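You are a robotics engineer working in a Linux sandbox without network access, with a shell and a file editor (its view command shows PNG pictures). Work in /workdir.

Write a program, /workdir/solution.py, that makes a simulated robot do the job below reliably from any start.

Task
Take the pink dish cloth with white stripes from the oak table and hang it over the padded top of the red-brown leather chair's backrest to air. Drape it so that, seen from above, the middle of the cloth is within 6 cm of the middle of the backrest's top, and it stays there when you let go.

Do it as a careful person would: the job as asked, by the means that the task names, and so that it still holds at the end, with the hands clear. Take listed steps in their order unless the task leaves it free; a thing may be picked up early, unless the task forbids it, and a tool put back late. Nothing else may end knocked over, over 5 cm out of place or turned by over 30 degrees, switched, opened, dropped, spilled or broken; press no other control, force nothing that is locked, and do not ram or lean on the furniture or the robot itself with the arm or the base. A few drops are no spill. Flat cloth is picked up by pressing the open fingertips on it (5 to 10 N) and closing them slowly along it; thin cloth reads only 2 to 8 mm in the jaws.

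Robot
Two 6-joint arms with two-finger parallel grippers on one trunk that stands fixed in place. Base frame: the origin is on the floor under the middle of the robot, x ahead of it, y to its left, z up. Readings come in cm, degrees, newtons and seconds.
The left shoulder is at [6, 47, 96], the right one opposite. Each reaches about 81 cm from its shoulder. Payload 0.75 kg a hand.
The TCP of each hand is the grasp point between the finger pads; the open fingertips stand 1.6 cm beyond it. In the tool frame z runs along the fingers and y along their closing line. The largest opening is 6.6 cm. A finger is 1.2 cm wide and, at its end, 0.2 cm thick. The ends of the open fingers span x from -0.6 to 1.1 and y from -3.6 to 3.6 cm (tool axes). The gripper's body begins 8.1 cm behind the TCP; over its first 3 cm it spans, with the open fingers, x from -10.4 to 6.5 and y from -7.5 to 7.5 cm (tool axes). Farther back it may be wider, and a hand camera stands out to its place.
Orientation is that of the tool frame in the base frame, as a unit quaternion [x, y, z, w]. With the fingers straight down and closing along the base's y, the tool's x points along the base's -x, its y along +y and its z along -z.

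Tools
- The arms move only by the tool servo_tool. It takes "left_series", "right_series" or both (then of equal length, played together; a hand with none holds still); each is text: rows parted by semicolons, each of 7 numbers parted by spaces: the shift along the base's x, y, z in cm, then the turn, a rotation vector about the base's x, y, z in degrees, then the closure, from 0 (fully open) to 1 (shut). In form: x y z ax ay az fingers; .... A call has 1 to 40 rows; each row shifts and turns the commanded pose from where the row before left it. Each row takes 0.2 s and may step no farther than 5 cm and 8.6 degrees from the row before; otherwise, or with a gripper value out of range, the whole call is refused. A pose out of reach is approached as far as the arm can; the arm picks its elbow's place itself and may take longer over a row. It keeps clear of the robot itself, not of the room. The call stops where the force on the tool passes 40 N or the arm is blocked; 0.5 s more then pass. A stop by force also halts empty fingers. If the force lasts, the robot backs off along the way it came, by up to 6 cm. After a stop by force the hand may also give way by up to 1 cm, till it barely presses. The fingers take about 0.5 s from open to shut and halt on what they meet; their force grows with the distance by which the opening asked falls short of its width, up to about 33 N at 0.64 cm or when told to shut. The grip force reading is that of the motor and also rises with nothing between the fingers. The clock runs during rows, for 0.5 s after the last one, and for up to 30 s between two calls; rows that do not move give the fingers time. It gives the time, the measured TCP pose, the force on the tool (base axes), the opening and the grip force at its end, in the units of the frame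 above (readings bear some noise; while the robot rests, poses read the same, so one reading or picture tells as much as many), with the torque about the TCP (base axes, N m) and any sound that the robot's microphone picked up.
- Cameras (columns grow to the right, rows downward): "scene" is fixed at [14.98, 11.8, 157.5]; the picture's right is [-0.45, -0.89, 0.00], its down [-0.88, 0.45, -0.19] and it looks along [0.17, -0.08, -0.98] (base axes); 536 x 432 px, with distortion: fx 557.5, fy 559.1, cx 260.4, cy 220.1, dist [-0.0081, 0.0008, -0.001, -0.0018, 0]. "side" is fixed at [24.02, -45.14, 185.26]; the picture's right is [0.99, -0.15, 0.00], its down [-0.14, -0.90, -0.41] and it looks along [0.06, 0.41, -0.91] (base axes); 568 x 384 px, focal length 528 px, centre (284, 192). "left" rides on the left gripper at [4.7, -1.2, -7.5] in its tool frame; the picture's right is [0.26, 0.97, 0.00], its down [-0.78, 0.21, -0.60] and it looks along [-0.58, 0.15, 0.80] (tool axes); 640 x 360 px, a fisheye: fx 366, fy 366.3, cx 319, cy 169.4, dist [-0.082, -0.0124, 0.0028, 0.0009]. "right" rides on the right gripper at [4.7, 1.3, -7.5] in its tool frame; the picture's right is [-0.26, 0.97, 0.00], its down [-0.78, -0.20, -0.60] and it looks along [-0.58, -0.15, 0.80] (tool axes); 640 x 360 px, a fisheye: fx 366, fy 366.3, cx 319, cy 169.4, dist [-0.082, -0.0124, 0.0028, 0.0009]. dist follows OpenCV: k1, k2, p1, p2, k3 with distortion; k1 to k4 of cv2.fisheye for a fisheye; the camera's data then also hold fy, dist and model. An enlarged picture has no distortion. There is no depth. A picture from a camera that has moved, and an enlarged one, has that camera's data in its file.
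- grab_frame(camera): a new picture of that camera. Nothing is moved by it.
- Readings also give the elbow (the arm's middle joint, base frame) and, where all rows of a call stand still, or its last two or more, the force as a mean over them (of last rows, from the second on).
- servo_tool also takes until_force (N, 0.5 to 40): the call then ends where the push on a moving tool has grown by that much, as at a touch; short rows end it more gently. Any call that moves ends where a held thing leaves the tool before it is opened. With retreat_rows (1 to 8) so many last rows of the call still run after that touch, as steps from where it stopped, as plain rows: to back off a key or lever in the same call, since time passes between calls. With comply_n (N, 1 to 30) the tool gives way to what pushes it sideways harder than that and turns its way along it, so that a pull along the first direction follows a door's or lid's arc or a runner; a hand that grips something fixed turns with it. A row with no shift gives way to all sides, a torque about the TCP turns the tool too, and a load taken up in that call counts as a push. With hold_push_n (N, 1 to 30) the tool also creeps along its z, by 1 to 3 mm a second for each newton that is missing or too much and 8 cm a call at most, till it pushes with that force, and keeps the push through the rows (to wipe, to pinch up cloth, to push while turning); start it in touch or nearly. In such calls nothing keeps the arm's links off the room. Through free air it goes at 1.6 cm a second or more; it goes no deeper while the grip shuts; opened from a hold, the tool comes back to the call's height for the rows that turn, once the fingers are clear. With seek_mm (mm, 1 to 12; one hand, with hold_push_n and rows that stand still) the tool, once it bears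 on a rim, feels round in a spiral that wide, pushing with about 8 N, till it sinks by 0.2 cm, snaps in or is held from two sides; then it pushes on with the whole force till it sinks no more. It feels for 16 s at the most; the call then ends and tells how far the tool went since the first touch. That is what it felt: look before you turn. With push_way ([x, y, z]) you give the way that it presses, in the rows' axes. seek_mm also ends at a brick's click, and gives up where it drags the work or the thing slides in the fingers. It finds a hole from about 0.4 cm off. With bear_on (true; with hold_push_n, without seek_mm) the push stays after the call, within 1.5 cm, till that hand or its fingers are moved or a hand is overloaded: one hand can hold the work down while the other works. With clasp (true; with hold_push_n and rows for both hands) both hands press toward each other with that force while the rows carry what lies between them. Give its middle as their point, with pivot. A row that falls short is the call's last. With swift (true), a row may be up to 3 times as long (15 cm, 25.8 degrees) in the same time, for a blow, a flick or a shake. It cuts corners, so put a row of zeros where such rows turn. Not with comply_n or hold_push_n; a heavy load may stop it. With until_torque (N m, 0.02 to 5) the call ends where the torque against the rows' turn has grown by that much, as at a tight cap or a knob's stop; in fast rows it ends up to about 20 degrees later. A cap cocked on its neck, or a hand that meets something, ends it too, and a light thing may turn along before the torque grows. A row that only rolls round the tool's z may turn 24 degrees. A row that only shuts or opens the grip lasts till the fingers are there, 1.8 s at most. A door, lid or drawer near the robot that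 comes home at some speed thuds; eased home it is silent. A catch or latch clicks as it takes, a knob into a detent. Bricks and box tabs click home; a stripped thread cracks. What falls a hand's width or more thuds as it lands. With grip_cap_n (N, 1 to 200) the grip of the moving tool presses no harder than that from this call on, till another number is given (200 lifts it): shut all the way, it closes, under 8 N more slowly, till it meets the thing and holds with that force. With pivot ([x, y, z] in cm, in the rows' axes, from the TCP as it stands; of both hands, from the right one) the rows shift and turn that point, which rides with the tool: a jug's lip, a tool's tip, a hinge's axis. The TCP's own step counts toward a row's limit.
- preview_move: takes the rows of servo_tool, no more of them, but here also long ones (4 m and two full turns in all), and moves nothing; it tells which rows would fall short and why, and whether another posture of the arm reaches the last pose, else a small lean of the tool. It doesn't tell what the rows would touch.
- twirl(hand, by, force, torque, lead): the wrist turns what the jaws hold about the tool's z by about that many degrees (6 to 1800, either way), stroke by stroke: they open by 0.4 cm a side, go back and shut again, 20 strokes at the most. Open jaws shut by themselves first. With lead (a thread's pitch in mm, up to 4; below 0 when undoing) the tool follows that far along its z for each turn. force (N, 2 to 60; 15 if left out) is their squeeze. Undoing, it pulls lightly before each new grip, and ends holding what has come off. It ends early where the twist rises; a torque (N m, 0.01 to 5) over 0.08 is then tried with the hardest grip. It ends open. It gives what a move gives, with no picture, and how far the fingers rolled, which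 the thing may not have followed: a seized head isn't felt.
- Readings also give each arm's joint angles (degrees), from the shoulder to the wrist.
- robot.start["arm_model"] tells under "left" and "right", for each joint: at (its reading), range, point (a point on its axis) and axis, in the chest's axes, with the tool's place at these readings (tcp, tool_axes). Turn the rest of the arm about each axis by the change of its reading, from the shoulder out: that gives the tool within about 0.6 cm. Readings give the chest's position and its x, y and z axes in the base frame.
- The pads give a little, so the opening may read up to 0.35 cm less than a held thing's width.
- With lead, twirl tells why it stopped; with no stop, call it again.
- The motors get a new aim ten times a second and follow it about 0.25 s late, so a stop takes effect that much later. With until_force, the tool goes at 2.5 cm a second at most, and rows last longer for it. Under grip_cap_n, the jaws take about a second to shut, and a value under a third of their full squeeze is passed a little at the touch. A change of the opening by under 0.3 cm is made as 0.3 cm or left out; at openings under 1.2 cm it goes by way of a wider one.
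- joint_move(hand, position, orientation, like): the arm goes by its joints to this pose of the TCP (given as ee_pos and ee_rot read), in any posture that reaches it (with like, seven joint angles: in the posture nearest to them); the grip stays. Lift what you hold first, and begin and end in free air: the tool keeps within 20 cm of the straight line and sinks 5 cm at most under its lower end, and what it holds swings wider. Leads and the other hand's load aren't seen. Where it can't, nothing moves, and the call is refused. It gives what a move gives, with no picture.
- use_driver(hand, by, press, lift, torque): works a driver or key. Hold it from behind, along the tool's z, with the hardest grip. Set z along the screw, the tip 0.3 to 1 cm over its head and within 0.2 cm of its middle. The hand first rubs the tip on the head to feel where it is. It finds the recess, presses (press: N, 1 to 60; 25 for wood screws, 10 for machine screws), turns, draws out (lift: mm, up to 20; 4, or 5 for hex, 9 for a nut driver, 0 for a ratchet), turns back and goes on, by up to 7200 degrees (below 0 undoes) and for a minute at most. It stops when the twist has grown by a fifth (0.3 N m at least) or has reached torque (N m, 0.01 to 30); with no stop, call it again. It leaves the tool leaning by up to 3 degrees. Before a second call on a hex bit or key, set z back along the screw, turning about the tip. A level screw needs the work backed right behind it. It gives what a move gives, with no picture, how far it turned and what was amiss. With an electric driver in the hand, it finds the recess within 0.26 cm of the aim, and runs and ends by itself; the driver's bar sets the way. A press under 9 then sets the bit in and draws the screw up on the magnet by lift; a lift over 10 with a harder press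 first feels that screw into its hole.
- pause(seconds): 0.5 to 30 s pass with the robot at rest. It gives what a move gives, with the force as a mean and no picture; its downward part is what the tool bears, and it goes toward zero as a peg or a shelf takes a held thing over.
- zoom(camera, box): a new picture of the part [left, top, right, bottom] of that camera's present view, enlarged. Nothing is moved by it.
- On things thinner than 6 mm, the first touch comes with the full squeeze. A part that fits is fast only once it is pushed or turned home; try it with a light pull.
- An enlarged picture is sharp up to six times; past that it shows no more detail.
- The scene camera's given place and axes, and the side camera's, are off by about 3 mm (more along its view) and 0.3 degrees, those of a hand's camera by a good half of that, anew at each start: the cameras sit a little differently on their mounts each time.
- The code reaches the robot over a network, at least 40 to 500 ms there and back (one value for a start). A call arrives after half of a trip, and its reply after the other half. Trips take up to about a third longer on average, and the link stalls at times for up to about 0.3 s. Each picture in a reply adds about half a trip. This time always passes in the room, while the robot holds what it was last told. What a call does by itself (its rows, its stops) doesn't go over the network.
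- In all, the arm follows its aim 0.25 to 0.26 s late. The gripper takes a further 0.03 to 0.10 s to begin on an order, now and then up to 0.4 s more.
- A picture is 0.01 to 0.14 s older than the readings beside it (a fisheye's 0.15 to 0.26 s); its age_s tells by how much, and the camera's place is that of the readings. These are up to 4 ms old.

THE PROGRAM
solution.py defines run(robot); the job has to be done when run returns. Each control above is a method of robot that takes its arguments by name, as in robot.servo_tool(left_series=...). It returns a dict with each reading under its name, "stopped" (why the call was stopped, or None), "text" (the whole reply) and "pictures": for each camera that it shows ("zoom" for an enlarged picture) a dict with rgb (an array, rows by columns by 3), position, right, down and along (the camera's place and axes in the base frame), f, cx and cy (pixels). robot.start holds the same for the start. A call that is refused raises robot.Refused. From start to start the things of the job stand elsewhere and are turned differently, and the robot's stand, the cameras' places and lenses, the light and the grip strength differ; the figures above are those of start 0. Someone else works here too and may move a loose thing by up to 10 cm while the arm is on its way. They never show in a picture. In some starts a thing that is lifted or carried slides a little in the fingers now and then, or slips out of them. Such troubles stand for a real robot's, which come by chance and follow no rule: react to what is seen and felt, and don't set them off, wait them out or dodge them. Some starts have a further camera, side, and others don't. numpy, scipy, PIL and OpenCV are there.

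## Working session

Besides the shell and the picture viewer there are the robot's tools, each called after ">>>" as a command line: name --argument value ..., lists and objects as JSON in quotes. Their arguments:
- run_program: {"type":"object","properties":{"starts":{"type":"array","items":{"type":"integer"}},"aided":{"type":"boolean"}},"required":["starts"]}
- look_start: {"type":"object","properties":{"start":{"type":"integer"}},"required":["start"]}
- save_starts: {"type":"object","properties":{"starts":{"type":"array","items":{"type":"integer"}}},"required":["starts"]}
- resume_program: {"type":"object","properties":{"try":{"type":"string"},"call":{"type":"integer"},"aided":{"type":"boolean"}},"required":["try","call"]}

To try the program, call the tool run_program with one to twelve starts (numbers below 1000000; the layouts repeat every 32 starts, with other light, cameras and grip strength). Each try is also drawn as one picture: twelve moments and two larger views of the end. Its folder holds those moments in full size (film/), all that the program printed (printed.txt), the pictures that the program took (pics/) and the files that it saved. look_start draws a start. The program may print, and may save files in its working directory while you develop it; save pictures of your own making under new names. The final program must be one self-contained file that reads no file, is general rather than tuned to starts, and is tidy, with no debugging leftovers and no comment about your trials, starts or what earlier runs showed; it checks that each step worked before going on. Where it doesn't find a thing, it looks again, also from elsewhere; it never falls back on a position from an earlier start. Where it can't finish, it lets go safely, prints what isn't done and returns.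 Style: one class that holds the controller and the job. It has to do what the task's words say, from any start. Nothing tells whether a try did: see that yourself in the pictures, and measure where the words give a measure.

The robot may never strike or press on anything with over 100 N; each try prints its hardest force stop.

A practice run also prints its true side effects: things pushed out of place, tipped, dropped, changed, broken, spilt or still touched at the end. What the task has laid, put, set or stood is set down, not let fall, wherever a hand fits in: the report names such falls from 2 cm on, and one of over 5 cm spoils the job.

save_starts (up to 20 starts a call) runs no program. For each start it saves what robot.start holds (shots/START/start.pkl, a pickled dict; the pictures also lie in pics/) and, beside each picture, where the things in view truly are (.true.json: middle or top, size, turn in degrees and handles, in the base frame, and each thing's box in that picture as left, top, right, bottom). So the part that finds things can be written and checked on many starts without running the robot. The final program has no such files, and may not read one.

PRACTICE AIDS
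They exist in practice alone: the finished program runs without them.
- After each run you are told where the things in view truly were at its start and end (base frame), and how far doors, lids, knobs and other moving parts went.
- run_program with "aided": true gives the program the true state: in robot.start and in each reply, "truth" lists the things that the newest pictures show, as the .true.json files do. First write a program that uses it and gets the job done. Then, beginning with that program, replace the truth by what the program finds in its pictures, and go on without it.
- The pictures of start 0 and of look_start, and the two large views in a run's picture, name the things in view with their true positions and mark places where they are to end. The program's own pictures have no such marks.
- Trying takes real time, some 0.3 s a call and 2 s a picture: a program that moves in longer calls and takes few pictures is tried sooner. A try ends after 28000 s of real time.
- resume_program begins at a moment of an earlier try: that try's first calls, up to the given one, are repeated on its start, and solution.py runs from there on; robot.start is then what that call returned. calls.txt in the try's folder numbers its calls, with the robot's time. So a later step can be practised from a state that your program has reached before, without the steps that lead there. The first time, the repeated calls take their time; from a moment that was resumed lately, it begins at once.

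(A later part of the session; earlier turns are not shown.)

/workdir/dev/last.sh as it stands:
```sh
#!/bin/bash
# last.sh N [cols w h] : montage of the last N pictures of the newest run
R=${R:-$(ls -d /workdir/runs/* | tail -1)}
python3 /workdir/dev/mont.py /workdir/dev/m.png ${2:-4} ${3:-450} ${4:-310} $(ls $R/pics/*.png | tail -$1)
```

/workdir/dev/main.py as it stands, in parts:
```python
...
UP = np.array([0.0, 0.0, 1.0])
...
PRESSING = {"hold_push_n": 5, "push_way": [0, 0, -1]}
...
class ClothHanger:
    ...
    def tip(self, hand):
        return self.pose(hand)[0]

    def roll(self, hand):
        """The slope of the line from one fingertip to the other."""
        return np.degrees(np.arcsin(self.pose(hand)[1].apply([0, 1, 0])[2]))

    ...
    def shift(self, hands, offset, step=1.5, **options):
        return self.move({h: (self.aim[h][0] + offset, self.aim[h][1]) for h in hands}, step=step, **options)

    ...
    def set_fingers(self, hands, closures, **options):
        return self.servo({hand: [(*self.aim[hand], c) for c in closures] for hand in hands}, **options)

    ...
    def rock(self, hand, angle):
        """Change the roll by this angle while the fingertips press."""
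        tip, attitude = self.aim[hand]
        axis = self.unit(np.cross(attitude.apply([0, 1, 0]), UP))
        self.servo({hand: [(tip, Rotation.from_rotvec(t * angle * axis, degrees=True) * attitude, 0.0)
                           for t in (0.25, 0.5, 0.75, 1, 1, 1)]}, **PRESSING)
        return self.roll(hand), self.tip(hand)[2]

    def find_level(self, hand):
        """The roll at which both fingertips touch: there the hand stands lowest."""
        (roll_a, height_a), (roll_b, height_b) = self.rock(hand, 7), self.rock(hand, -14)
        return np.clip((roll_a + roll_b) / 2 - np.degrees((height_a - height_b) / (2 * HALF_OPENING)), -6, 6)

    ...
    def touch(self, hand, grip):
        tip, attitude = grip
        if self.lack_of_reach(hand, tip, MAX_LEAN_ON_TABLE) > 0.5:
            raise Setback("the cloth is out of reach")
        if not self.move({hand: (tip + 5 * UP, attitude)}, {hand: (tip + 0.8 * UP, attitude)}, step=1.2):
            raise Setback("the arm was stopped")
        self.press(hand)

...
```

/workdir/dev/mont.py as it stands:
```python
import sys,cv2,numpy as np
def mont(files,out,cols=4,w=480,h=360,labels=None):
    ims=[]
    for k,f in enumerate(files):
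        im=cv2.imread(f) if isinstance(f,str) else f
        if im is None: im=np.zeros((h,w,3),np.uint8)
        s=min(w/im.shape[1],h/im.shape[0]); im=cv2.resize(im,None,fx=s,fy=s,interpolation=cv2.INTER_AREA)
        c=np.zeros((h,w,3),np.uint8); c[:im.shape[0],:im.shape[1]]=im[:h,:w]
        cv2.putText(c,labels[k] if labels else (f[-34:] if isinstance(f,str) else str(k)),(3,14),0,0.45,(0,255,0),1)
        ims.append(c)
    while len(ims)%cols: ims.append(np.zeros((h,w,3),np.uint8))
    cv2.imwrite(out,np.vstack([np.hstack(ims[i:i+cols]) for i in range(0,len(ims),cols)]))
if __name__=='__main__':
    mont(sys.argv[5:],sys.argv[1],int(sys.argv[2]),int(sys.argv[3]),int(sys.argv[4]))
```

>>> run_program --starts '[2,3,8,19]' --aided true

```text
start 2: the program ran to its end; ended at 51 s after 22 calls; force stops 0; side effects: dish cloth is still touched; picture: runs/011_start2/film.png
truly, at the start (base frame, cm): dish cloth middle [61.9, 31.9, 76.1], its own corners [[77.8, 47.4, 76.1], [47.5, 47.7, 76.1], [46.7, 17.3, 76.1], [76.9, 17.0, 76.1]], 100% lying open; leather chair middle [46.8, 5.0, 38.2], turned 90.0 degrees; paper sheet middle [49.3, -4.1, 76.0], its own corners [[41.0, -19.3, 76.0], [59.0, -18.5, 76.0], [57.7, 11.1, 76.0], [39.7, 10.3, 76.0]], 100% lying open; glue pack middle [61.4, -19.0, 81.7], turned -65.0 degrees; plastic tub middle [62.9, -24.0, 79.8], turned -90.0 degrees; masking tape roll middle [63.7, -25.8, 79.4], turned -90.0 degrees
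truly, at the end (base frame, cm): dish cloth middle [56.6, 24.4, 76.2], its own corners [[72.7, 39.3, 76.1], [42.4, 40.3, 76.1], [43.2, 10.4, 76.1], [70.5, 8.9, 76.1]], 97% lying open; leather chair middle [46.8, 5.0, 38.2], turned 90.0 degrees; paper sheet middle [49.2, -4.2, 76.0], its own corners [[41.0, -19.5, 76.0], [59.0, -18.5, 76.0], [57.4, 11.1, 76.0], [39.5, 10.2, 76.0]], 100% lying open; glue pack middle [61.4, -19.0, 81.7], turned -65.0 degrees; plastic tub middle [62.9, -24.0, 79.8], turned -90.0 degrees; masking tape roll middle [63.7, -25.8, 79.4], turned -90.0 degrees
Not done: the pinch caught no cloth

start 3: the program ran to its end; ended at 123 s after 60 calls; force stops 0; side effects: none; picture: runs/011_start3/film.png
truly, at the start (base frame, cm): dish cloth middle [61.9, 31.9, 76.1], its own corners [[77.8, 47.4, 76.1], [47.5, 47.7, 76.1], [46.7, 17.3, 76.1], [76.9, 17.0, 76.1]], 100% lying open; leather chair middle [46.8, 5.0, 38.2], turned 90.0 degrees; paper sheet middle [49.3, -4.1, 76.0], its own corners [[41.0, -19.3, 76.0], [59.0, -18.5, 76.0], [57.7, 11.1, 76.0], [39.7, 10.3, 76.0]], 100% lying open; glue pack middle [61.4, -19.0, 81.7], turned -65.0 degrees; plastic tub middle [62.9, -24.0, 79.8], turned -90.0 degrees; masking tape roll middle [63.7, -25.8, 79.4], turned -90.0 degrees; yellow toy truck tipper bed middle [72.2, 10.9, 80.6], turned to -0.0 degrees (shut 0.0, open 55.0); rear wheels middle [71.9, 12.9, 77.7], turned to -0.0 degrees (shut 0.0, open 360.0)
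truly, at the end (base frame, cm): dish cloth middle [32.1, 4.7, 73.3], its own corners [[26.4, 19.9, 67.0], [38.0, 18.7, 67.9], [38.5, -9.2, 65.9], [26.1, -10.1, 68.1]], 43% lying open; leather chair middle [46.8, 5.0, 38.2], turned 90.0 degrees; masking tape roll middle [63.7, -25.8, 79.4], turned -90.0 degrees; glue pack middle [61.4, -19.0, 81.7], turned -65.0 degrees; plastic tub middle [62.9, -24.0, 79.8], turned -90.0 degrees
truly, parts that move: yellow toy truck tipper bed turns from 0 (shut) to 55 (open) degrees: -0 at the start, -0 to -0 on the way, -0 at the end; rear wheels turns from 0 (shut) to 360 (open) degrees: -0 at the start, -0 to 0.5 on the way, 0.5 at the end; front wheels turns from 0 (shut) to 360 (open) degrees: -0 at the start, -0 to 0.5 on the way, 0.5 at the end

start 8: the program ran to its end; ended at 111 s after 47 calls; force stops 0; side effects: none; picture: runs/011_start8/film.png
truly, at the start (base frame, cm): dish cloth middle [56.9, 21.9, 76.1], its own corners [[72.8, 37.4, 76.1], [42.5, 37.7, 76.1], [41.7, 7.3, 76.1], [71.9, 7.1, 76.1]], 100% lying open; leather chair middle [41.7, -5.0, 38.2], turned 90.0 degrees; glue pack middle [56.4, -29.0, 81.7], turned -65.0 degrees; paper sheet middle [44.3, -14.1, 76.0], its own corners [[36.0, -29.3, 76.0], [54.0, -28.5, 76.0], [52.7, 1.1, 76.0], [34.7, 0.4, 76.0]], 100% lying open; plastic tub middle [57.9, -34.0, 79.8], turned -90.0 degrees; masking tape roll middle [58.7, -35.8, 79.4], turned -90.0 degrees; small speaker middle [72.0, -40.8, 81.5], turned -90.0 degrees; silver tinsel bag middle [79.4, -31.4, 81.7]; cleaner bottle middle [81.1, -20.1, 84.0], turned -80.0 degrees
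truly, at the end (base frame, cm): dish cloth middle [27.0, -5.9, 73.3], its own corners [[21.1, 12.3, 70.2], [31.8, 6.2, 65.0], [33.1, -23.0, 69.1], [20.7, -17.5, 65.2]], 43% lying open; leather chair middle [41.8, -5.0, 38.2], turned 90.0 degrees; glue pack middle [56.4, -29.0, 81.7], turned -65.0 degrees; masking tape roll middle [58.7, -35.8, 79.4], turned -90.0 degrees; plastic tub middle [57.9, -34.0, 79.8], turned -90.0 degrees; paper sheet middle [44.6, -14.0, 76.0], its own corners [[36.0, -29.1, 76.0], [54.0, -28.6, 76.0], [53.1, 1.1, 76.5], [35.2, 0.6, 76.0]], 100% lying open
truly, parts that move: rear wheels turns from 0 (shut) to 360 (open) degrees: -0 at the start, -0 to -0 on the way, -0 at the end; yellow toy truck tipper bed turns from 0 (shut) to 55 (open) degrees: -0 at the start, -0 to -0 on the way, -0 at the end; front wheels turns from 0 (shut) to 360 (open) degrees: -0 at the start, -0 to -0 on the way, -0 at the end

start 19: the program ran to its end; ended at 126 s after 58 calls; force stops 0; side effects: none; picture: runs/011_start19/film.png
truly, at the start (base frame, cm): dish cloth middle [56.9, 26.9, 76.1], its own corners [[72.8, 42.4, 76.1], [42.5, 42.7, 76.1], [41.7, 12.3, 76.1], [71.9, 12.0, 76.1]], 100% lying open; leather chair middle [41.7, 0.0, 38.2], turned 90.0 degrees; paper sheet middle [44.3, -9.1, 76.0], its own corners [[36.0, -24.3, 76.0], [54.0, -23.5, 76.0], [52.7, 6.1, 76.0], [34.7, 5.3, 76.0]], 100% lying open; glue pack middle [56.4, -24.0, 81.7], turned -65.0 degrees; plastic tub middle [57.9, -29.0, 79.8], turned -90.0 degrees; masking tape roll middle [58.7, -30.8, 79.4], turned -90.0 degrees; small speaker middle [72.0, -35.8, 81.5], turned -90.0 degrees
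truly, at the end (base frame, cm): dish cloth middle [26.4, -0.7, 74.7], its own corners [[21.5, 15.2, 66.1], [31.2, 14.6, 77.9], [26.6, -15.1, 76.8], [21.6, -15.1, 66.2]], 45% lying open; leather chair middle [41.8, 0.0, 38.2], turned 90.0 degrees; glue pack middle [56.4, -24.0, 81.7], turned -65.0 degrees; masking tape roll middle [58.7, -30.8, 79.4], turned -90.0 degrees; plastic tub middle [57.9, -29.0, 79.8], turned -90.0 degrees; paper sheet middle [44.6, -8.9, 76.0], its own corners [[36.0, -24.0, 76.0], [54.0, -23.5, 76.0], [53.3, 6.1, 76.5], [35.3, 5.7, 76.0]], 100% lying open
truly, parts that move: rear wheels turns from 0 (shut) to 360 (open) degrees: -0 at the start, -0 to -0 on the way, -0 at the end; yellow toy truck tipper bed turns from 0 (shut) to 55 (open) degrees: -0 at the start, -0 to -0 on the way, -0 at the end; front wheels turns from 0 (shut) to 360 (open) degrees: -0 at the start, -0 to -0 on the way, -0 at the end
```

```bash
cd /workdir && cut -c1-200 runs/011_start2/log.txt; for s in 3 8 19; do echo == $s; grep -E "find_level|PUSH|>> (pinch|draw)|table_edge" runs/011_start$s/log.txt | cut -c1-140; done
```

```text
>> survey []
     t4 n15 l aim[ 28.  42. 100.] tip[ 28.1  41.8 100. ] [-30.0, 1.0, -1.0] r-0.7 z99.98 F[11. -5.  5.] g6.60 r aim[ 28. -42. 100.] tip[ 28.6 -41.6 100.5] [30.0, 0.0, 1.0] r1.4 z100.52 F[14.  3.  2.] 
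     pic scene [61.9, 31.9, 76.1] [[77.8, 47.4, 76.1], [47.5, 47.7, 76.1], [46.7, 17.3, 76.1], [76.9, 17.0, 76.1]]
   find_backrest = [[31.25, 4.37], [1.0, 0.0]]
   find_table_edge = [0.0, 40.75]
   find_cloth = {'middle': [61.2, 31.98], 'area': 840.75, 'flat': True, 'inward': [1.0, -0.03]}
   survey = {'middle': [61.2, 31.98], 'area': 840.75, 'flat': True, 'inward': [1.0, -0.03]}
   plan_grip = [[51.75, 19.5, 76.0], [-92.0, 0.0, 0.0]]
     t7 n14 l aim[51.9 26.5 82. ] tip[51.8 26.7 82.6] [-92.0, -0.0, -1.0] r-0.6 z82.56 F[ 3. -2.  6.] g6.60  
     pic left [61.9, 31.9, 76.1] [[77.8, 47.4, 76.1], [47.5, 47.7, 76.1], [46.7, 17.3, 76.1], [76.9, 17.0, 76.1]]
   plan_grip = [[52.0, 19.6, 76.0], [-92.0, 0.0, 0.0]]
   plan_grip = [[52.0, 20.8, 76.0], [56.0, -48.0, 0.0]]
   plan_grip = [[52.0, 19.6, 76.0], [-92.0, 0.0, 0.0]]
>> draw_closer ['left', [[52.0, 19.6, 76.0], [-92.0, 0.0, 0.0]]]
     t10 n10 l aim[52.  19.6 76.8] tip[52.  19.9 77.1] [-92.0, -0.0, -1.0] r-0.7 z77.05 F[ 2. -1.  5.] g6.60  
     t12 n4 l aim[52.  19.6 74.7] tip[52.  19.9 76.2] [-92.0, -0.0, -0.0] r-0.5 z76.16 F[-4.  3.  9.] g6.58 PUSH 
     t13 n4 l aim[52.  19.6 74.6] tip[52.1 19.9 76.1] [-92.0, -1.0, -0.0] r-0.4 z76.14 F[-3.  3. 10.] g6.55 PUSH 
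     t19 n25 l aim[45.7 12.1 74.6] tip[46.7 12.8 76.1] [-91.0, -1.0, 0.0] r0.5 z76.07 F[10. -2. 10.] g6.60 PUSH 
     t21 n5 l aim[45.7 12.1 81.6] tip[45.2 13.1 79.7] [-92.0, 1.0, -3.0] r-2.9 z79.68 F[ 1.  1. -9.] g6.60  
     t22 n3 l aim[45.3 20.1 82. ] tip[44.9 20.3 81.1] [-92.0, 1.0, -3.0] r-2.8 z81.09 F[ 18. -14.  -5.] g6.60  
     pic left [56.1, 24.6, 76.1] [[72.9, 39.1, 76.1], [42.7, 41.2, 76.1], [40.0, 11.0, 76.0], [70.2, 8.9, 76.1]]
   plan_grip = [[45.55, 12.86, 76.0], [-92.0, 0.0, 0.0]]
   plan_grip = [[45.55, 13.01, 76.0], [73.0, -43.0, 0.0]]
   plan_grip = [[48.95, 38.56, 76.0], [-92.0, 0.0, 0.0]]
     t26 n14 l aim[49.1 45.6 82. ] tip[49.3 45.6 83.3] [-91.0, -1.0, -1.0] r-0.8 z83.29 F[ 4. -1.  6.] g6.60  
     pic left [56.1, 24.6, 76.1] [[72.9, 39.1, 76.1], [42.7, 41.2, 76.1], [40.0, 11.0, 76.0], [70.2, 8.9, 76.1]]
   plan_grip = [[47.7, 38.21, 76.0], [-92.0, 0.0, 0.0]]
     t30 n18 r aim[43.9  7.8 91.9] tip[44.1  7.4 91.8] [72.0, -42.0, 2.0] r1.2 z91.83 F[-16. -20.  -2.] g6.60  
>> pinch ['right', [[45.55, 13.01, 76.0], [73.0, -43.0, 0.0]], [-1.03, -0.97], [1.0, -0.03]]
     t34 n15 r aim[45.6 13.  76.8] tip[45.7 12.7 76.8] [72.0, -43.0, 2.0] r1.3 z76.82 F[-14. -18.   7.] g6.60  
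     t36 n4 r aim[45.6 13.  74.7] tip[45.7 12.8 76.2] [73.0, -43.0, 1.0] r1.0 z76.16 F[-17. -22.  10.] g6.58 PUSH 
     t37 n4 r aim[45.6 13.  74.7] tip[45.8 12.9 76.2] [73.0, -43.0, 1.0] r0.7 z76.16 F[-17. -23.  12.] g6.58 PUSH 
     t38 n6 r aim[45.6 13.  74.9] tip[45.8 13.  76.4] [69.0, -44.0, 7.0] r4.7 z76.42 F[-18. -21.  11.] g6.60 PUSH 
     t40 n6 r aim[45.6 13.  74.9] tip[46.3 13.5 76.4] [80.0, -45.0, -11.0] r-8.1 z76.44 F[13. 15. 10.] g6.58 PUSH 
   find_level = -1.49
     t42 n6 r aim[45.6 13.  74.7] tip[45.9 13.3 76.2] [75.0, -45.0, -3.0] r-2.2 z76.16 F[-16. -20.  12.] g6.58 PUSH 
     pic right [56.2, 24.6, 76.1] [[72.9, 39.1, 76.1], [42.7, 41.2, 76.1], [40.1, 11.5, 76.0], [70.2, 8.9, 76.1]]
   plan_grip = [[45.63, 12.84, 76.0], [74.0, -43.0, 0.0]]
     t51 n13 r aim[45.6 13.  74.5] tip[45.8 13.4 76. ] [76.0, -44.0, -4.0] r-2.5 z76.05 F[-12. -13.  12.] g0.00 PUSH 
Not done: the pinch caught no cloth
== 3
   find_table_edge = [0.0, 41.5]
>> draw_closer ['left', [[51.95, 19.2, 76.0], [-91.0, 0.0, 0.0]]]
     t11 n4 l aim[52.  19.2 74.9] tip[51.9 19.3 76.4] [-90.0, -1.0, -1.0] r-1.1 z76.37 F[ 2. -1. 10.] g6.60 PUSH 
     t12 n4 l aim[52.  19.2 74.9] tip[51.9 19.3 76.4] [-91.0, -1.0, -1.0] r-1.1 z76.36 F[ 2. -1. 10.] g6.60 PUSH 
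     t17 n23 l aim[46.8 11.6 75. ] tip[47.  12.2 76.5] [-91.0, -0.0, -0.0] r-0.5 z76.46 F[-13.  14.   9.] g6.58 PUSH 
>> pinch ['right', [[45.19, 14.29, 76.0], [72.0, -46.0, 0.0]], [-1.01, -0.99], [1.0, -0.01]]
     t33 n4 r aim[45.2 14.3 74.7] tip[45.2 14.1 76.2] [71.0, -46.0, 2.0] r1.3 z76.22 F[-15. -19.  11.] g6.60 PUSH 
     t34 n4 r aim[45.2 14.3 74.7] tip[45.2 14.3 76.2] [71.0, -47.0, 2.0] r1.4 z76.23 F[ -7. -10.  10.] g6.60 PUSH 
     t35 n6 r aim[45.2 14.3 74.8] tip[45.3 14.4 76.3] [69.0, -47.0, 6.0] r4.0 z76.31 F[1. 2. 6.] g6.60 PUSH 
     t37 n6 r aim[45.2 14.3 75.3] tip[45.5 14.9 76.8] [81.0, -48.0, -13.0] r-8.5 z76.82 F[ 7.  7. 12.] g6.58 PUSH 
   find_level = 2.22
     t39 n6 r aim[45.2 14.3 74.7] tip[45.2 14.5 76.2] [70.0, -48.0, 2.0] r1.4 z76.20 F[-13. -16.  12.] g6.60 PUSH 
     t43 n4 r aim[45.6 13.1 74.9] tip[45.3 13.1 76.4] [78.0, -45.0, -3.0] r-1.9 z76.39 F[-13. -17.  11.] g6.60 PUSH 
     t45 n4 r aim[45.6 13.1 74.9] tip[45.4 13.1 76.4] [78.0, -46.0, -3.0] r-1.8 z76.39 F[-7. -8. 10.] g6.60 PUSH 
     t46 n6 r aim[45.6 13.1 74.7] tip[45.4 13.2 76.2] [74.0, -46.0, 2.0] r1.6 z76.17 F[-17. -18.  10.] g6.60 PUSH 
     t51 n13 r aim[45.6 13.1 74.7] tip[45.5 13.3 76.2] [74.0, -46.0, 2.0] r1.4 z76.17 F[-6. -7. 12.] g0.20 PUSH 
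>> pinch ['left', [[47.8, 36.99, 76.0], [-91.0, 0.0, 0.0]], [-0.99, 1.01], [1.0, -0.01]]
     t55 n4 l aim[47.8 37.  75.5] tip[47.7 37.  77. ] [-91.0, -1.0, -1.0] r-1.1 z76.97 F[ 4. -0.  6.] g6.60 PUSH 
     t56 n4 l aim[47.8 37.  74.7] tip[47.7 37.  76.2] [-91.0, -1.0, -1.0] r-0.9 z76.19 F[ 3.  0. 11.] g6.60 PUSH 
     t58 n4 l aim[47.8 37.  74.7] tip[47.7 37.  76.2] [-91.0, -1.0, -1.0] r-0.9 z76.18 F[ 4. -0. 11.] g6.60 PUSH 
     t59 n6 l aim[47.8 37.  75. ] tip[47.7 37.1 76.5] [-91.0, -1.0, 6.0] r5.6 z76.52 F[ 4.  0. 12.] g6.60 PUSH 
     t61 n6 l aim[47.8 37.  75.1] tip[47.7 36.7 76.6] [-91.0, -1.0, -7.0] r-7.3 z76.59 F[-13.   2.  12.] g6.56 PUSH 
   find_level = -0.19
     t63 n6 l aim[47.8 37.  74.7] tip[47.7 36.9 76.2] [-90.0, -1.0, -0.0] r-0.4 z76.19 F[12. -3. 11.] g6.60 PUSH 
     t65 n6 l aim[47.8 37.  74.7] tip[47.7 36.9 76.2] [-90.0, -1.0, 0.0] r0.2 z76.22 F[10. -3. 12.] g6.60 PUSH 
     t70 n4 l aim[44.5 36.5 75.7] tip[44.4 36.6 77.2] [-90.0, -1.0, -1.0] r-1.0 z77.24 F[2. 1. 5.] g6.60 PUSH 
     t71 n4 l aim[44.5 36.5 74.8] tip[44.4 36.5 76.3] [-90.0, -1.0, -1.0] r-0.9 z76.28 F[ 3. -0.  6.] g6.60 PUSH 
     t72 n4 l aim[44.5 36.5 74.7] tip[44.4 36.5 76.2] [-90.0, -1.0, -1.0] r-0.8 z76.20 F[ 0.  1. 13.] g6.60 PUSH 
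     t74 n6 l aim[44.5 36.5 74.7] tip[44.4 36.6 76.2] [-90.0, -1.0, 0.0] r0.2 z76.22 F[ 9. -2. 12.] g6.60 PUSH 
     t83 n13 l aim[44.5 36.5 74.6] tip[43.9 36.5 76.1] [-90.0, -1.0, -1.0] r-0.7 z76.14 F[-10.   1.  11.] g0.55 PUSH 
== 8
   find_table_edge = [0.0, 35.88]
>> pinch ['right', [[47.2, 11.5, 76.0], [69.0, -41.0, 0.0]], [-1.03, -0.96], [1.0, -0.04]]
     t20 n4 r aim[47.2 11.5 75.3] tip[47.1 11.4 76.8] [69.0, -41.0, 1.0] r1.0 z76.77 F[-12. -13.   9.] g6.60 PUSH 
     t21 n6 r aim[47.2 11.5 75.6] tip[47.3 11.7 77.1] [64.0, -42.0, 9.0] r7.0 z77.10 F[-18. -18.  11.] g6.58 PUSH 
     t23 n6 r aim[47.2 11.5 75.5] tip[47.6 12.  77. ] [74.0, -43.0, -7.0] r-5.4 z77.00 F[13. 15. 10.] g6.58 PUSH 
   find_level = -0.03
     t25 n6 r aim[47.2 11.5 75.3] tip[47.5 11.9 76.8] [70.0, -43.0, -2.0] r-1.1 z76.83 F[-12. -12.  10.] g6.58 PUSH 
     t27 n6 r aim[47.2 11.5 75.3] tip[47.5 11.9 76.8] [70.0, -43.0, -1.0] r-0.8 z76.82 F[-14. -16.  10.] g6.58 PUSH 
     t36 n13 r aim[47.2 11.5 75.2] tip[47.4 12.1 76.7] [70.0, -43.0, -1.0] r-0.8 z76.68 F[-4. -4. 10.] g0.67 PUSH 
>> pinch ['left', [[47.5, 36.15, 76.0], [-92.0, 0.0, 0.0]], [-0.96, 1.03], [1.0, -0.04]]
     t40 n4 l aim[47.5 36.2 75.2] tip[47.5 36.2 76.7] [-92.0, -0.0, -2.0] r-1.6 z76.69 F[ 5. -0.  6.] g6.60 PUSH 
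     t41 n4 l aim[47.5 36.2 74.6] tip[47.7 36.1 76.1] [-92.0, -1.0, -1.0] r-1.0 z76.12 F[-2.  0. 14.] g6.55 PUSH 
     t42 n4 l aim[47.5 36.2 74.6] tip[47.7 36.1 76.1] [-92.0, -1.0, -1.0] r-1.0 z76.11 F[ 3. -2. 10.] g6.55 PUSH 
     t44 n6 l aim[47.5 36.2 75. ] tip[47.7 36.  76.5] [-92.0, -1.0, 6.0] r5.9 z76.46 F[12. -3. 11.] g6.58 PUSH 
     t46 n6 l aim[47.5 36.2 75. ] tip[47.5 36.1 76.5] [-92.0, -1.0, -8.0] r-7.9 z76.54 F[-16.   4.  12.] g6.55 PUSH 
   find_level = -0.32
     t48 n6 l aim[47.5 36.2 74.6] tip[47.6 36.  76.1] [-92.0, -1.0, -0.0] r-0.4 z76.08 F[11. -3. 11.] g6.55 PUSH 
     t50 n6 l aim[47.5 36.2 74.6] tip[47.6 36.  76.1] [-92.0, -1.0, 0.0] r0.0 z76.08 F[11. -4. 12.] g6.58 PUSH 
     t54 n4 l aim[48.  34.8 75.4] tip[47.9 34.9 76.9] [-92.0, -1.0, -2.0] r-1.8 z76.90 F[1. 0. 5.] g6.60 PUSH 
     t56 n4 l aim[48.  34.8 74.7] tip[48.1 34.8 76.2] [-92.0, -1.0, -1.0] r-1.3 z76.16 F[ 3. -1. 10.] g6.58 PUSH 
     t57 n4 l aim[48.  34.8 74.6] tip[48.1 34.8 76.1] [-92.0, -1.0, -1.0] r-1.3 z76.14 F[ 1.  0. 12.] g6.58 PUSH 
     t59 n6 l aim[48.  34.8 74.6] tip[48.2 34.7 76.1] [-92.0, -1.0, 0.0] r0.3 z76.06 F[14. -4. 11.] g6.58 PUSH 
     t69 n13 l aim[48.  34.8 74.6] tip[48.2 34.6 76.1] [-92.0, -1.0, 1.0] r0.8 z76.10 F[ 6. -2. 11.] g0.62 PUSH 
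== 19
   find_table_edge = [0.0, 36.0]
>> draw_closer ['left', [[47.0, 15.9, 76.0], [-92.0, 0.0, 0.0]]]
     t10 n4 l aim[47.  15.9 74.9] tip[46.9 16.  76.4] [-92.0, -1.0, -1.0] r-1.4 z76.43 F[ 3. -1.  5.] g6.59 PUSH 
     t12 n4 l aim[47.  15.9 74.6] tip[47.1 15.8 76.1] [-92.0, -1.0, -1.0] r-0.9 z76.11 F[ 5. -2. 12.] g6.56 PUSH 
     t13 n4 l aim[47.  15.9 74.6] tip[47.1 15.8 76.1] [-92.0, -1.0, -1.0] r-1.0 z76.11 F[-0.  1. 10.] g6.58 PUSH 
     t16 n11 l aim[43.4 13.9 74.6] tip[44.3 14.1 76.1] [-91.0, -1.0, -0.0] r-0.3 z76.07 F[ 17. -10.  12.] g6.59 PUSH 
>> pinch ['right', [[42.95, 14.45, 76.0], [74.0, -42.0, -0.0]], [-1.03, -0.97], [1.0, -0.03]]
     t31 n4 r aim[42.9 14.4 74.6] tip[42.9 14.2 76.1] [74.0, -42.0, 1.0] r0.9 z76.07 F[-16. -23.  10.] g6.59 PUSH 
     t33 n4 r aim[42.9 14.4 74.6] tip[42.9 14.3 76.1] [75.0, -43.0, 1.0] r0.7 z76.06 F[-14. -18.  11.] g6.59 PUSH 
     t34 n6 r aim[42.9 14.4 74.8] tip[43.  14.5 76.3] [69.0, -43.0, 9.0] r6.5 z76.32 F[-12. -13.  10.] g6.59 PUSH 
     t36 n6 r aim[42.9 14.4 74.8] tip[43.2 15.  76.3] [80.0, -44.0, -8.0] r-6.0 z76.31 F[12. 14. 10.] g6.59 PUSH 
   find_level = 0.09
     t38 n6 r aim[42.9 14.4 74.5] tip[43.1 14.7 76. ] [76.0, -44.0, -2.0] r-1.3 z75.97 F[-16. -21.  12.] g6.59 PUSH 
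     t40 n6 r aim[42.9 14.4 74.5] tip[43.  14.6 76. ] [76.0, -43.0, -1.0] r-1.1 z75.98 F[-14. -19.  11.] g6.59 PUSH 
     t41 n6 r aim[42.9 14.4 74.5] tip[43.1 14.6 76. ] [76.0, -44.0, -0.0] r-0.1 z76.00 F[-11. -13.  11.] g6.59 PUSH 
     t50 n13 r aim[42.9 14.4 74.4] tip[43.4 14.6 75.9] [75.0, -44.0, 0.0] r0.0 z75.94 F[-1. -3. 11.] g0.78 PUSH 
>> pinch ['left', [[45.5, 39.0, 76.0], [-92.0, 0.0, 0.0]], [-0.97, 1.03], [1.0, -0.03]]
     t54 n4 l aim[45.5 39.  75.4] tip[45.3 39.1 76.9] [-92.0, -1.0, -1.0] r-1.4 z76.94 F[ 3. -0.  5.] g6.59 PUSH 
     t56 n4 l aim[45.5 39.  74.7] tip[45.4 39.1 76.2] [-92.0, -1.0, -1.0] r-1.2 z76.18 F[ 2. -0. 10.] g6.58 PUSH 
     t57 n4 l aim[45.5 39.  74.6] tip[45.5 39.1 76.1] [-92.0, -1.0, -1.0] r-1.0 z76.15 F[ 2.  0. 11.] g6.58 PUSH 
     t59 n6 l aim[45.5 39.  74.9] tip[45.5 38.9 76.4] [-92.0, -1.0, 6.0] r5.6 z76.41 F[12. -2. 11.] g6.59 PUSH 
     t60 n6 l aim[45.5 39.  75. ] tip[45.4 39.  76.5] [-92.0, -1.0, -8.0] r-7.6 z76.53 F[-12.   2.  12.] g6.56 PUSH 
   find_level = 0.03
     t62 n6 l aim[45.5 39.  74.6] tip[45.5 38.9 76.1] [-92.0, -1.0, 0.0] r0.0 z76.08 F[10. -2. 13.] g6.54 PUSH 
     t64 n6 l aim[45.5 39.  74.6] tip[45.5 38.9 76.1] [-92.0, -1.0, 0.0] r0.3 z76.08 F[ 9. -2. 11.] g6.58 PUSH 
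     t69 n4 l aim[45.6 37.9 75.8] tip[45.5 38.1 77.3] [-92.0, -1.0, -1.0] r-1.4 z77.28 F[ 4. -0.  6.] g6.59 PUSH 
     t70 n4 l aim[45.6 37.9 74.8] tip[45.5 38.1 76.3] [-92.0, -1.0, -2.0] r-1.5 z76.28 F[ 3. -0.  5.] g6.59 PUSH 
     t72 n4 l aim[45.6 37.9 74.7] tip[45.7 38.  76.2] [-92.0, -1.0, -1.0] r-1.0 z76.16 F[ 2. -0. 13.] g6.56 PUSH 
     t73 n4 l aim[45.6 37.9 74.7] tip[45.7 38.  76.2] [-92.0, -1.0, -1.0] r-1.0 z76.15 F[-2.  2. 10.] g6.58 PUSH 
     t75 n6 l aim[45.6 37.9 74.6] tip[45.8 38.  76.1] [-92.0, -1.0, 0.0] r0.3 z76.10 F[10. -2. 11.] g6.54 PUSH 
     t84 n13 l aim[45.6 37.9 74.6] tip[45.9 37.9 76.1] [-92.0, -1.0, 1.0] r0.8 z76.08 F[ 2. -1. 12.] g0.69 PUSH 
```

```bash
cd /workdir && R=runs/011_start2 bash dev/last.sh 6 3 560 315
```

```text
(no output)
```

View /workdir/dev/m.png

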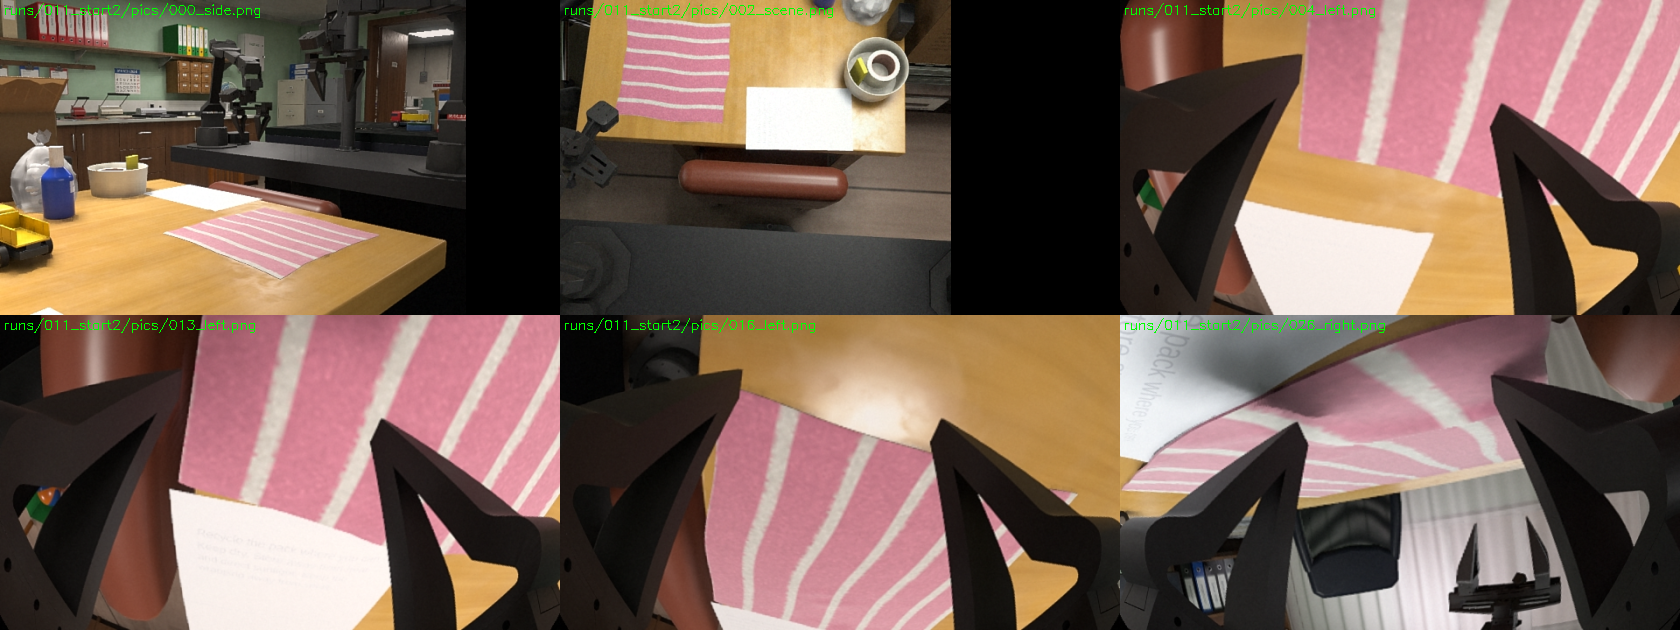

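```bash
cd /workdir && for s in 3 8 19; do ls runs/011_start$s/pics/*.png | sed 's/.*pics.//' | tr '\n' ' '; echo; done; python3 dev/mont.py dev/m.png 3 560 315 $(for s in 3 8 19; do ls runs/011_start$s/pics/*right.png | tail -1; ls runs/011_start$s/pics/*scene.png | tail -1; done) runs/011_start2/pics/026_right.png; cat runs/011_start2/calls.txt | tail -5 | cut -c1-600
```

```text
000_left.png 000_right.png 000_scene.png 000_side.png 002_scene.png 004_left.png 013_left.png 016_left.png 026_right.png 033_right.png 046_left.png 055_left.png 060_scene.png 069_left.png 071_left.png 073_left.png 077_scene.png 
000_left.png 000_right.png 000_scene.png 000_side.png 002_scene.png 004_left.png 007_left.png 017_right.png 030_left.png 039_left.png 044_scene.png 052_left.png 054_left.png 056_left.png 060_scene.png 
000_left.png 000_right.png 000_scene.png 000_side.png 002_scene.png 004_left.png 014_left.png 017_left.png 030_right.png 043_left.png 053_left.png 058_scene.png 069_left.png 071_left.png 075_scene.png 
18 38.2 s servo_tool
19 40.1 s servo_tool
20 42.0 s servo_tool
21 42.2 s grab_frame
22 51.3 s servo_tool
```

View /workdir/dev/m.png

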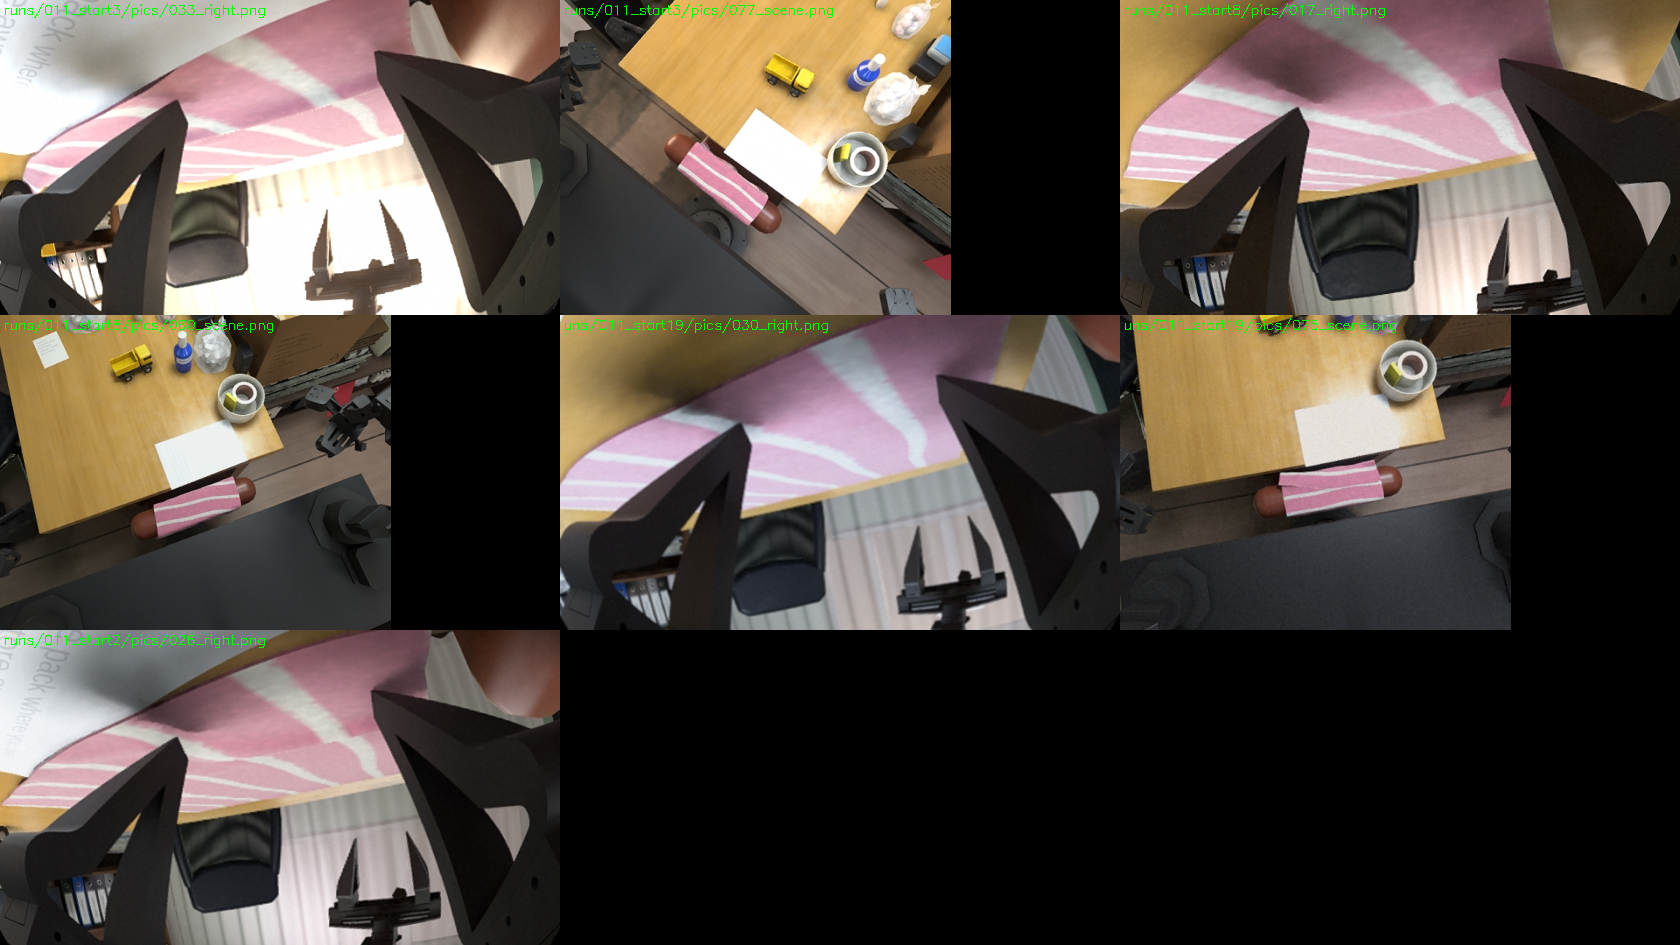

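```bash
cd /workdir/dev && cat > e8.py <<'EOF'

def tru(self):
    r=self.robot.grab_frame(camera='scene')
    return np.array([x for x in r['truth'] if x['name']=='dish cloth'][0]['own_corners'])[:,:2]
def pinch(self, hand, grip, outward, inward):
    self.touch(hand, (grip[0]-np.r_[0.5*outward,0],grip[1]))
    for k in range(2): print('X',hand[0],'level %.1f'%self.find_level(hand)); self.rock(hand,7)
    a,b=(2,3) if hand=='right' else (1,0)
    c0=tru(self)
    for F,level in ((5,-4),(5,4),(5,-2),(5,2),(10,-3),(10,3),(5,0)):
        PRESSING['hold_push_n']=F
        for _ in range(3):
            if abs(level - self.roll(hand)) > 0.4: self.rock(hand, level - self.roll(hand))
        r=self.roll(hand); z=self.tip(hand)[2]; t=self.state['time']
        self.set_fingers([hand], [*np.linspace(0, 1, 11), 1.0, 1.0], **PRESSING)
        g=self.state[hand+'_finger_gap']; t=self.state['time']-t; r2=self.roll(hand); z2=self.tip(hand)[2]; c1=tru(self)
        self.set_fingers([hand], [*np.linspace(1, 0, 8), 0,0], **PRESSING)
        c2=tru(self)
        print('X',hand[0],'F%d roll %.1f>%.1f z %.2f>%.2f t%.1f gap %.2f near %.1f far %.1f | back near %.1f far %.1f'%(F,r,r2,z,z2,t,g,c1[a,0]-c0[a,0],c1[b,0]-c0[b,0],c2[a,0]-c0[a,0],c2[b,0]-c0[b,0]))
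        c0=c2
    PRESSING['hold_push_n']=5
    self.shift([hand],10*UP)
ClothHanger.pinch=pinch
ClothHanger.drape=lambda self: None
EOF
cat main.py dbg.py e8.py > ../solution.py; cd ..; grep -A40 ">> drape" runs/011_start19/log.txt | cut -c1-260 | sed 's/\[-\?[0-9.]*, -\?[0-9.]*, -\?[0-9.]*\] r/r/g'
```

```text
>> drape []
     t90 n25 l aim[ 45.8  37.3 106.5] tip[ 45.9  37.3 106.2] r-3.0 z106.17 F[ -6.   2. -11.] g0.67 r aim[ 43.5  15.2 106.5] tip[ 43.6  15.5 102.1] r0.9 z102.07 F[ 3.  5. -7.] g0.78  
     pic scene [45.3, 26.9, 96.0] [[49.2, 42.9, 84.6], [46.1, 39.9, 103.8], [40.2, 13.2, 97.6], [43.3, 14.4, 80.8]]
   find_backrest = [[26.5, -0.38], [1.0, 0.0]]
     t94 n15 l aim[ 42.5  10.7 106.5] tip[ 42.5  10.9 107.1] r-1.8 z107.14 F[-23.  19. -17.] g0.67 r aim[ 42.5 -11.5 106.5] tip[ 43.  -11.2 104.7] r2.7 z104.66 F[ 9.  9. -1.] g0.78  
     t95 n3 l aim[ 42.5  10.7 104.5] tip[ 42.6  10.4 102.7] r-3.2 z102.69 F[ 25. -22.  11.] g0.67  
     t96 n2 l aim[ 42.5  10.7 104.5] tip[ 42.4  10.6 105.2] r-2.3 z105.15 F[-11.   9. -12.] g0.67  
     t105 n40 l aim[19.7 10.7 91.1] tip[19.4 11.  93.6] r-0.9 z93.63 F[ 1. -3.  7.] g0.67 r aim[ 19.8 -11.5  91.1] tip[ 19.7 -11.5  91.7] r0.3 z91.71 F[1. 3. 7.] g0.78  
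     t106 n3 l aim[19.7 10.7 88.5] tip[19.4 11.  91.1] r-0.9 z91.13 F[ 1. -2.  8.] g0.67 r aim[ 19.8 -11.5  88.5] tip[ 19.7 -11.6  89.1] r0.4 z89.12 F[0. 4. 7.] g0.78  
     t112 n28 l aim[33.4 10.7 78. ] tip[33.2 10.9 80.3] r-1.1 z80.30 F[ 2. -1.  6.] g0.67 r aim[ 33.4 -11.5  78. ] tip[ 33.6 -11.7  78.6] r0.6 z78.59 F[3. 2. 6.] g0.78  
     t113 n3 l aim[33.4 10.7 77.5] tip[33.2 10.8 77.7] r-1.1 z77.70 F[ 2. -1.  5.] g0.67 r aim[ 33.4 -11.5  77.5] tip[ 33.4 -11.5  77.4] r0.6 z77.39 F[1. 1. 6.] g0.78  
     pic left [27.7, -0.5, 75.7] [[21.3, 15.4, 68.8], [32.4, 13.7, 76.3], [28.1, -14.8, 77.3], [21.6, -14.9, 68.8]]
     t115 n8 l aim[33.4 10.7 73.3] tip[33.3 10.8 73.7] r-0.9 z73.69 F[ 3. -3.  7.] g0.67 r aim[ 33.4 -11.5  73.3] tip[ 33.5 -11.5  73.6] r0.4 z73.56 F[-1. -3.  8.] g0.77  
     pic left [28.0, -0.6, 75.2] [[21.3, 15.2, 69.6], [32.4, 13.6, 75.3], [30.9, -15.1, 78.2], [21.6, -15.1, 69.9]]
     t123 n27 l aim[33.4 10.7 84.8] tip[32.7 11.4 83. ] r-3.0 z82.96 F[ -2.   2. -10.] g3.98 r aim[ 33.4 -11.5  84.8] tip[ 32.7 -12.   82.5] r2.5 z82.50 F[ -1.  -2. -11.] g3.94  
     t126 n15 l aim[ 28.  42. 100.] tip[ 28.   42.  100.1] r-1.2 z100.07 F[12. -3.  2.] g3.98 r aim[ 28. -42. 100.] tip[ 28.1 -41.4  99.5] r0.9 z99.53 F[13.  4.  4.] g3.94  
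     pic scene [26.4, -0.7, 74.7] [[21.5, 15.2, 66.1], [31.2, 14.6, 77.9], [26.6, -15.1, 76.8], [21.6, -15.1, 66.2]]
```

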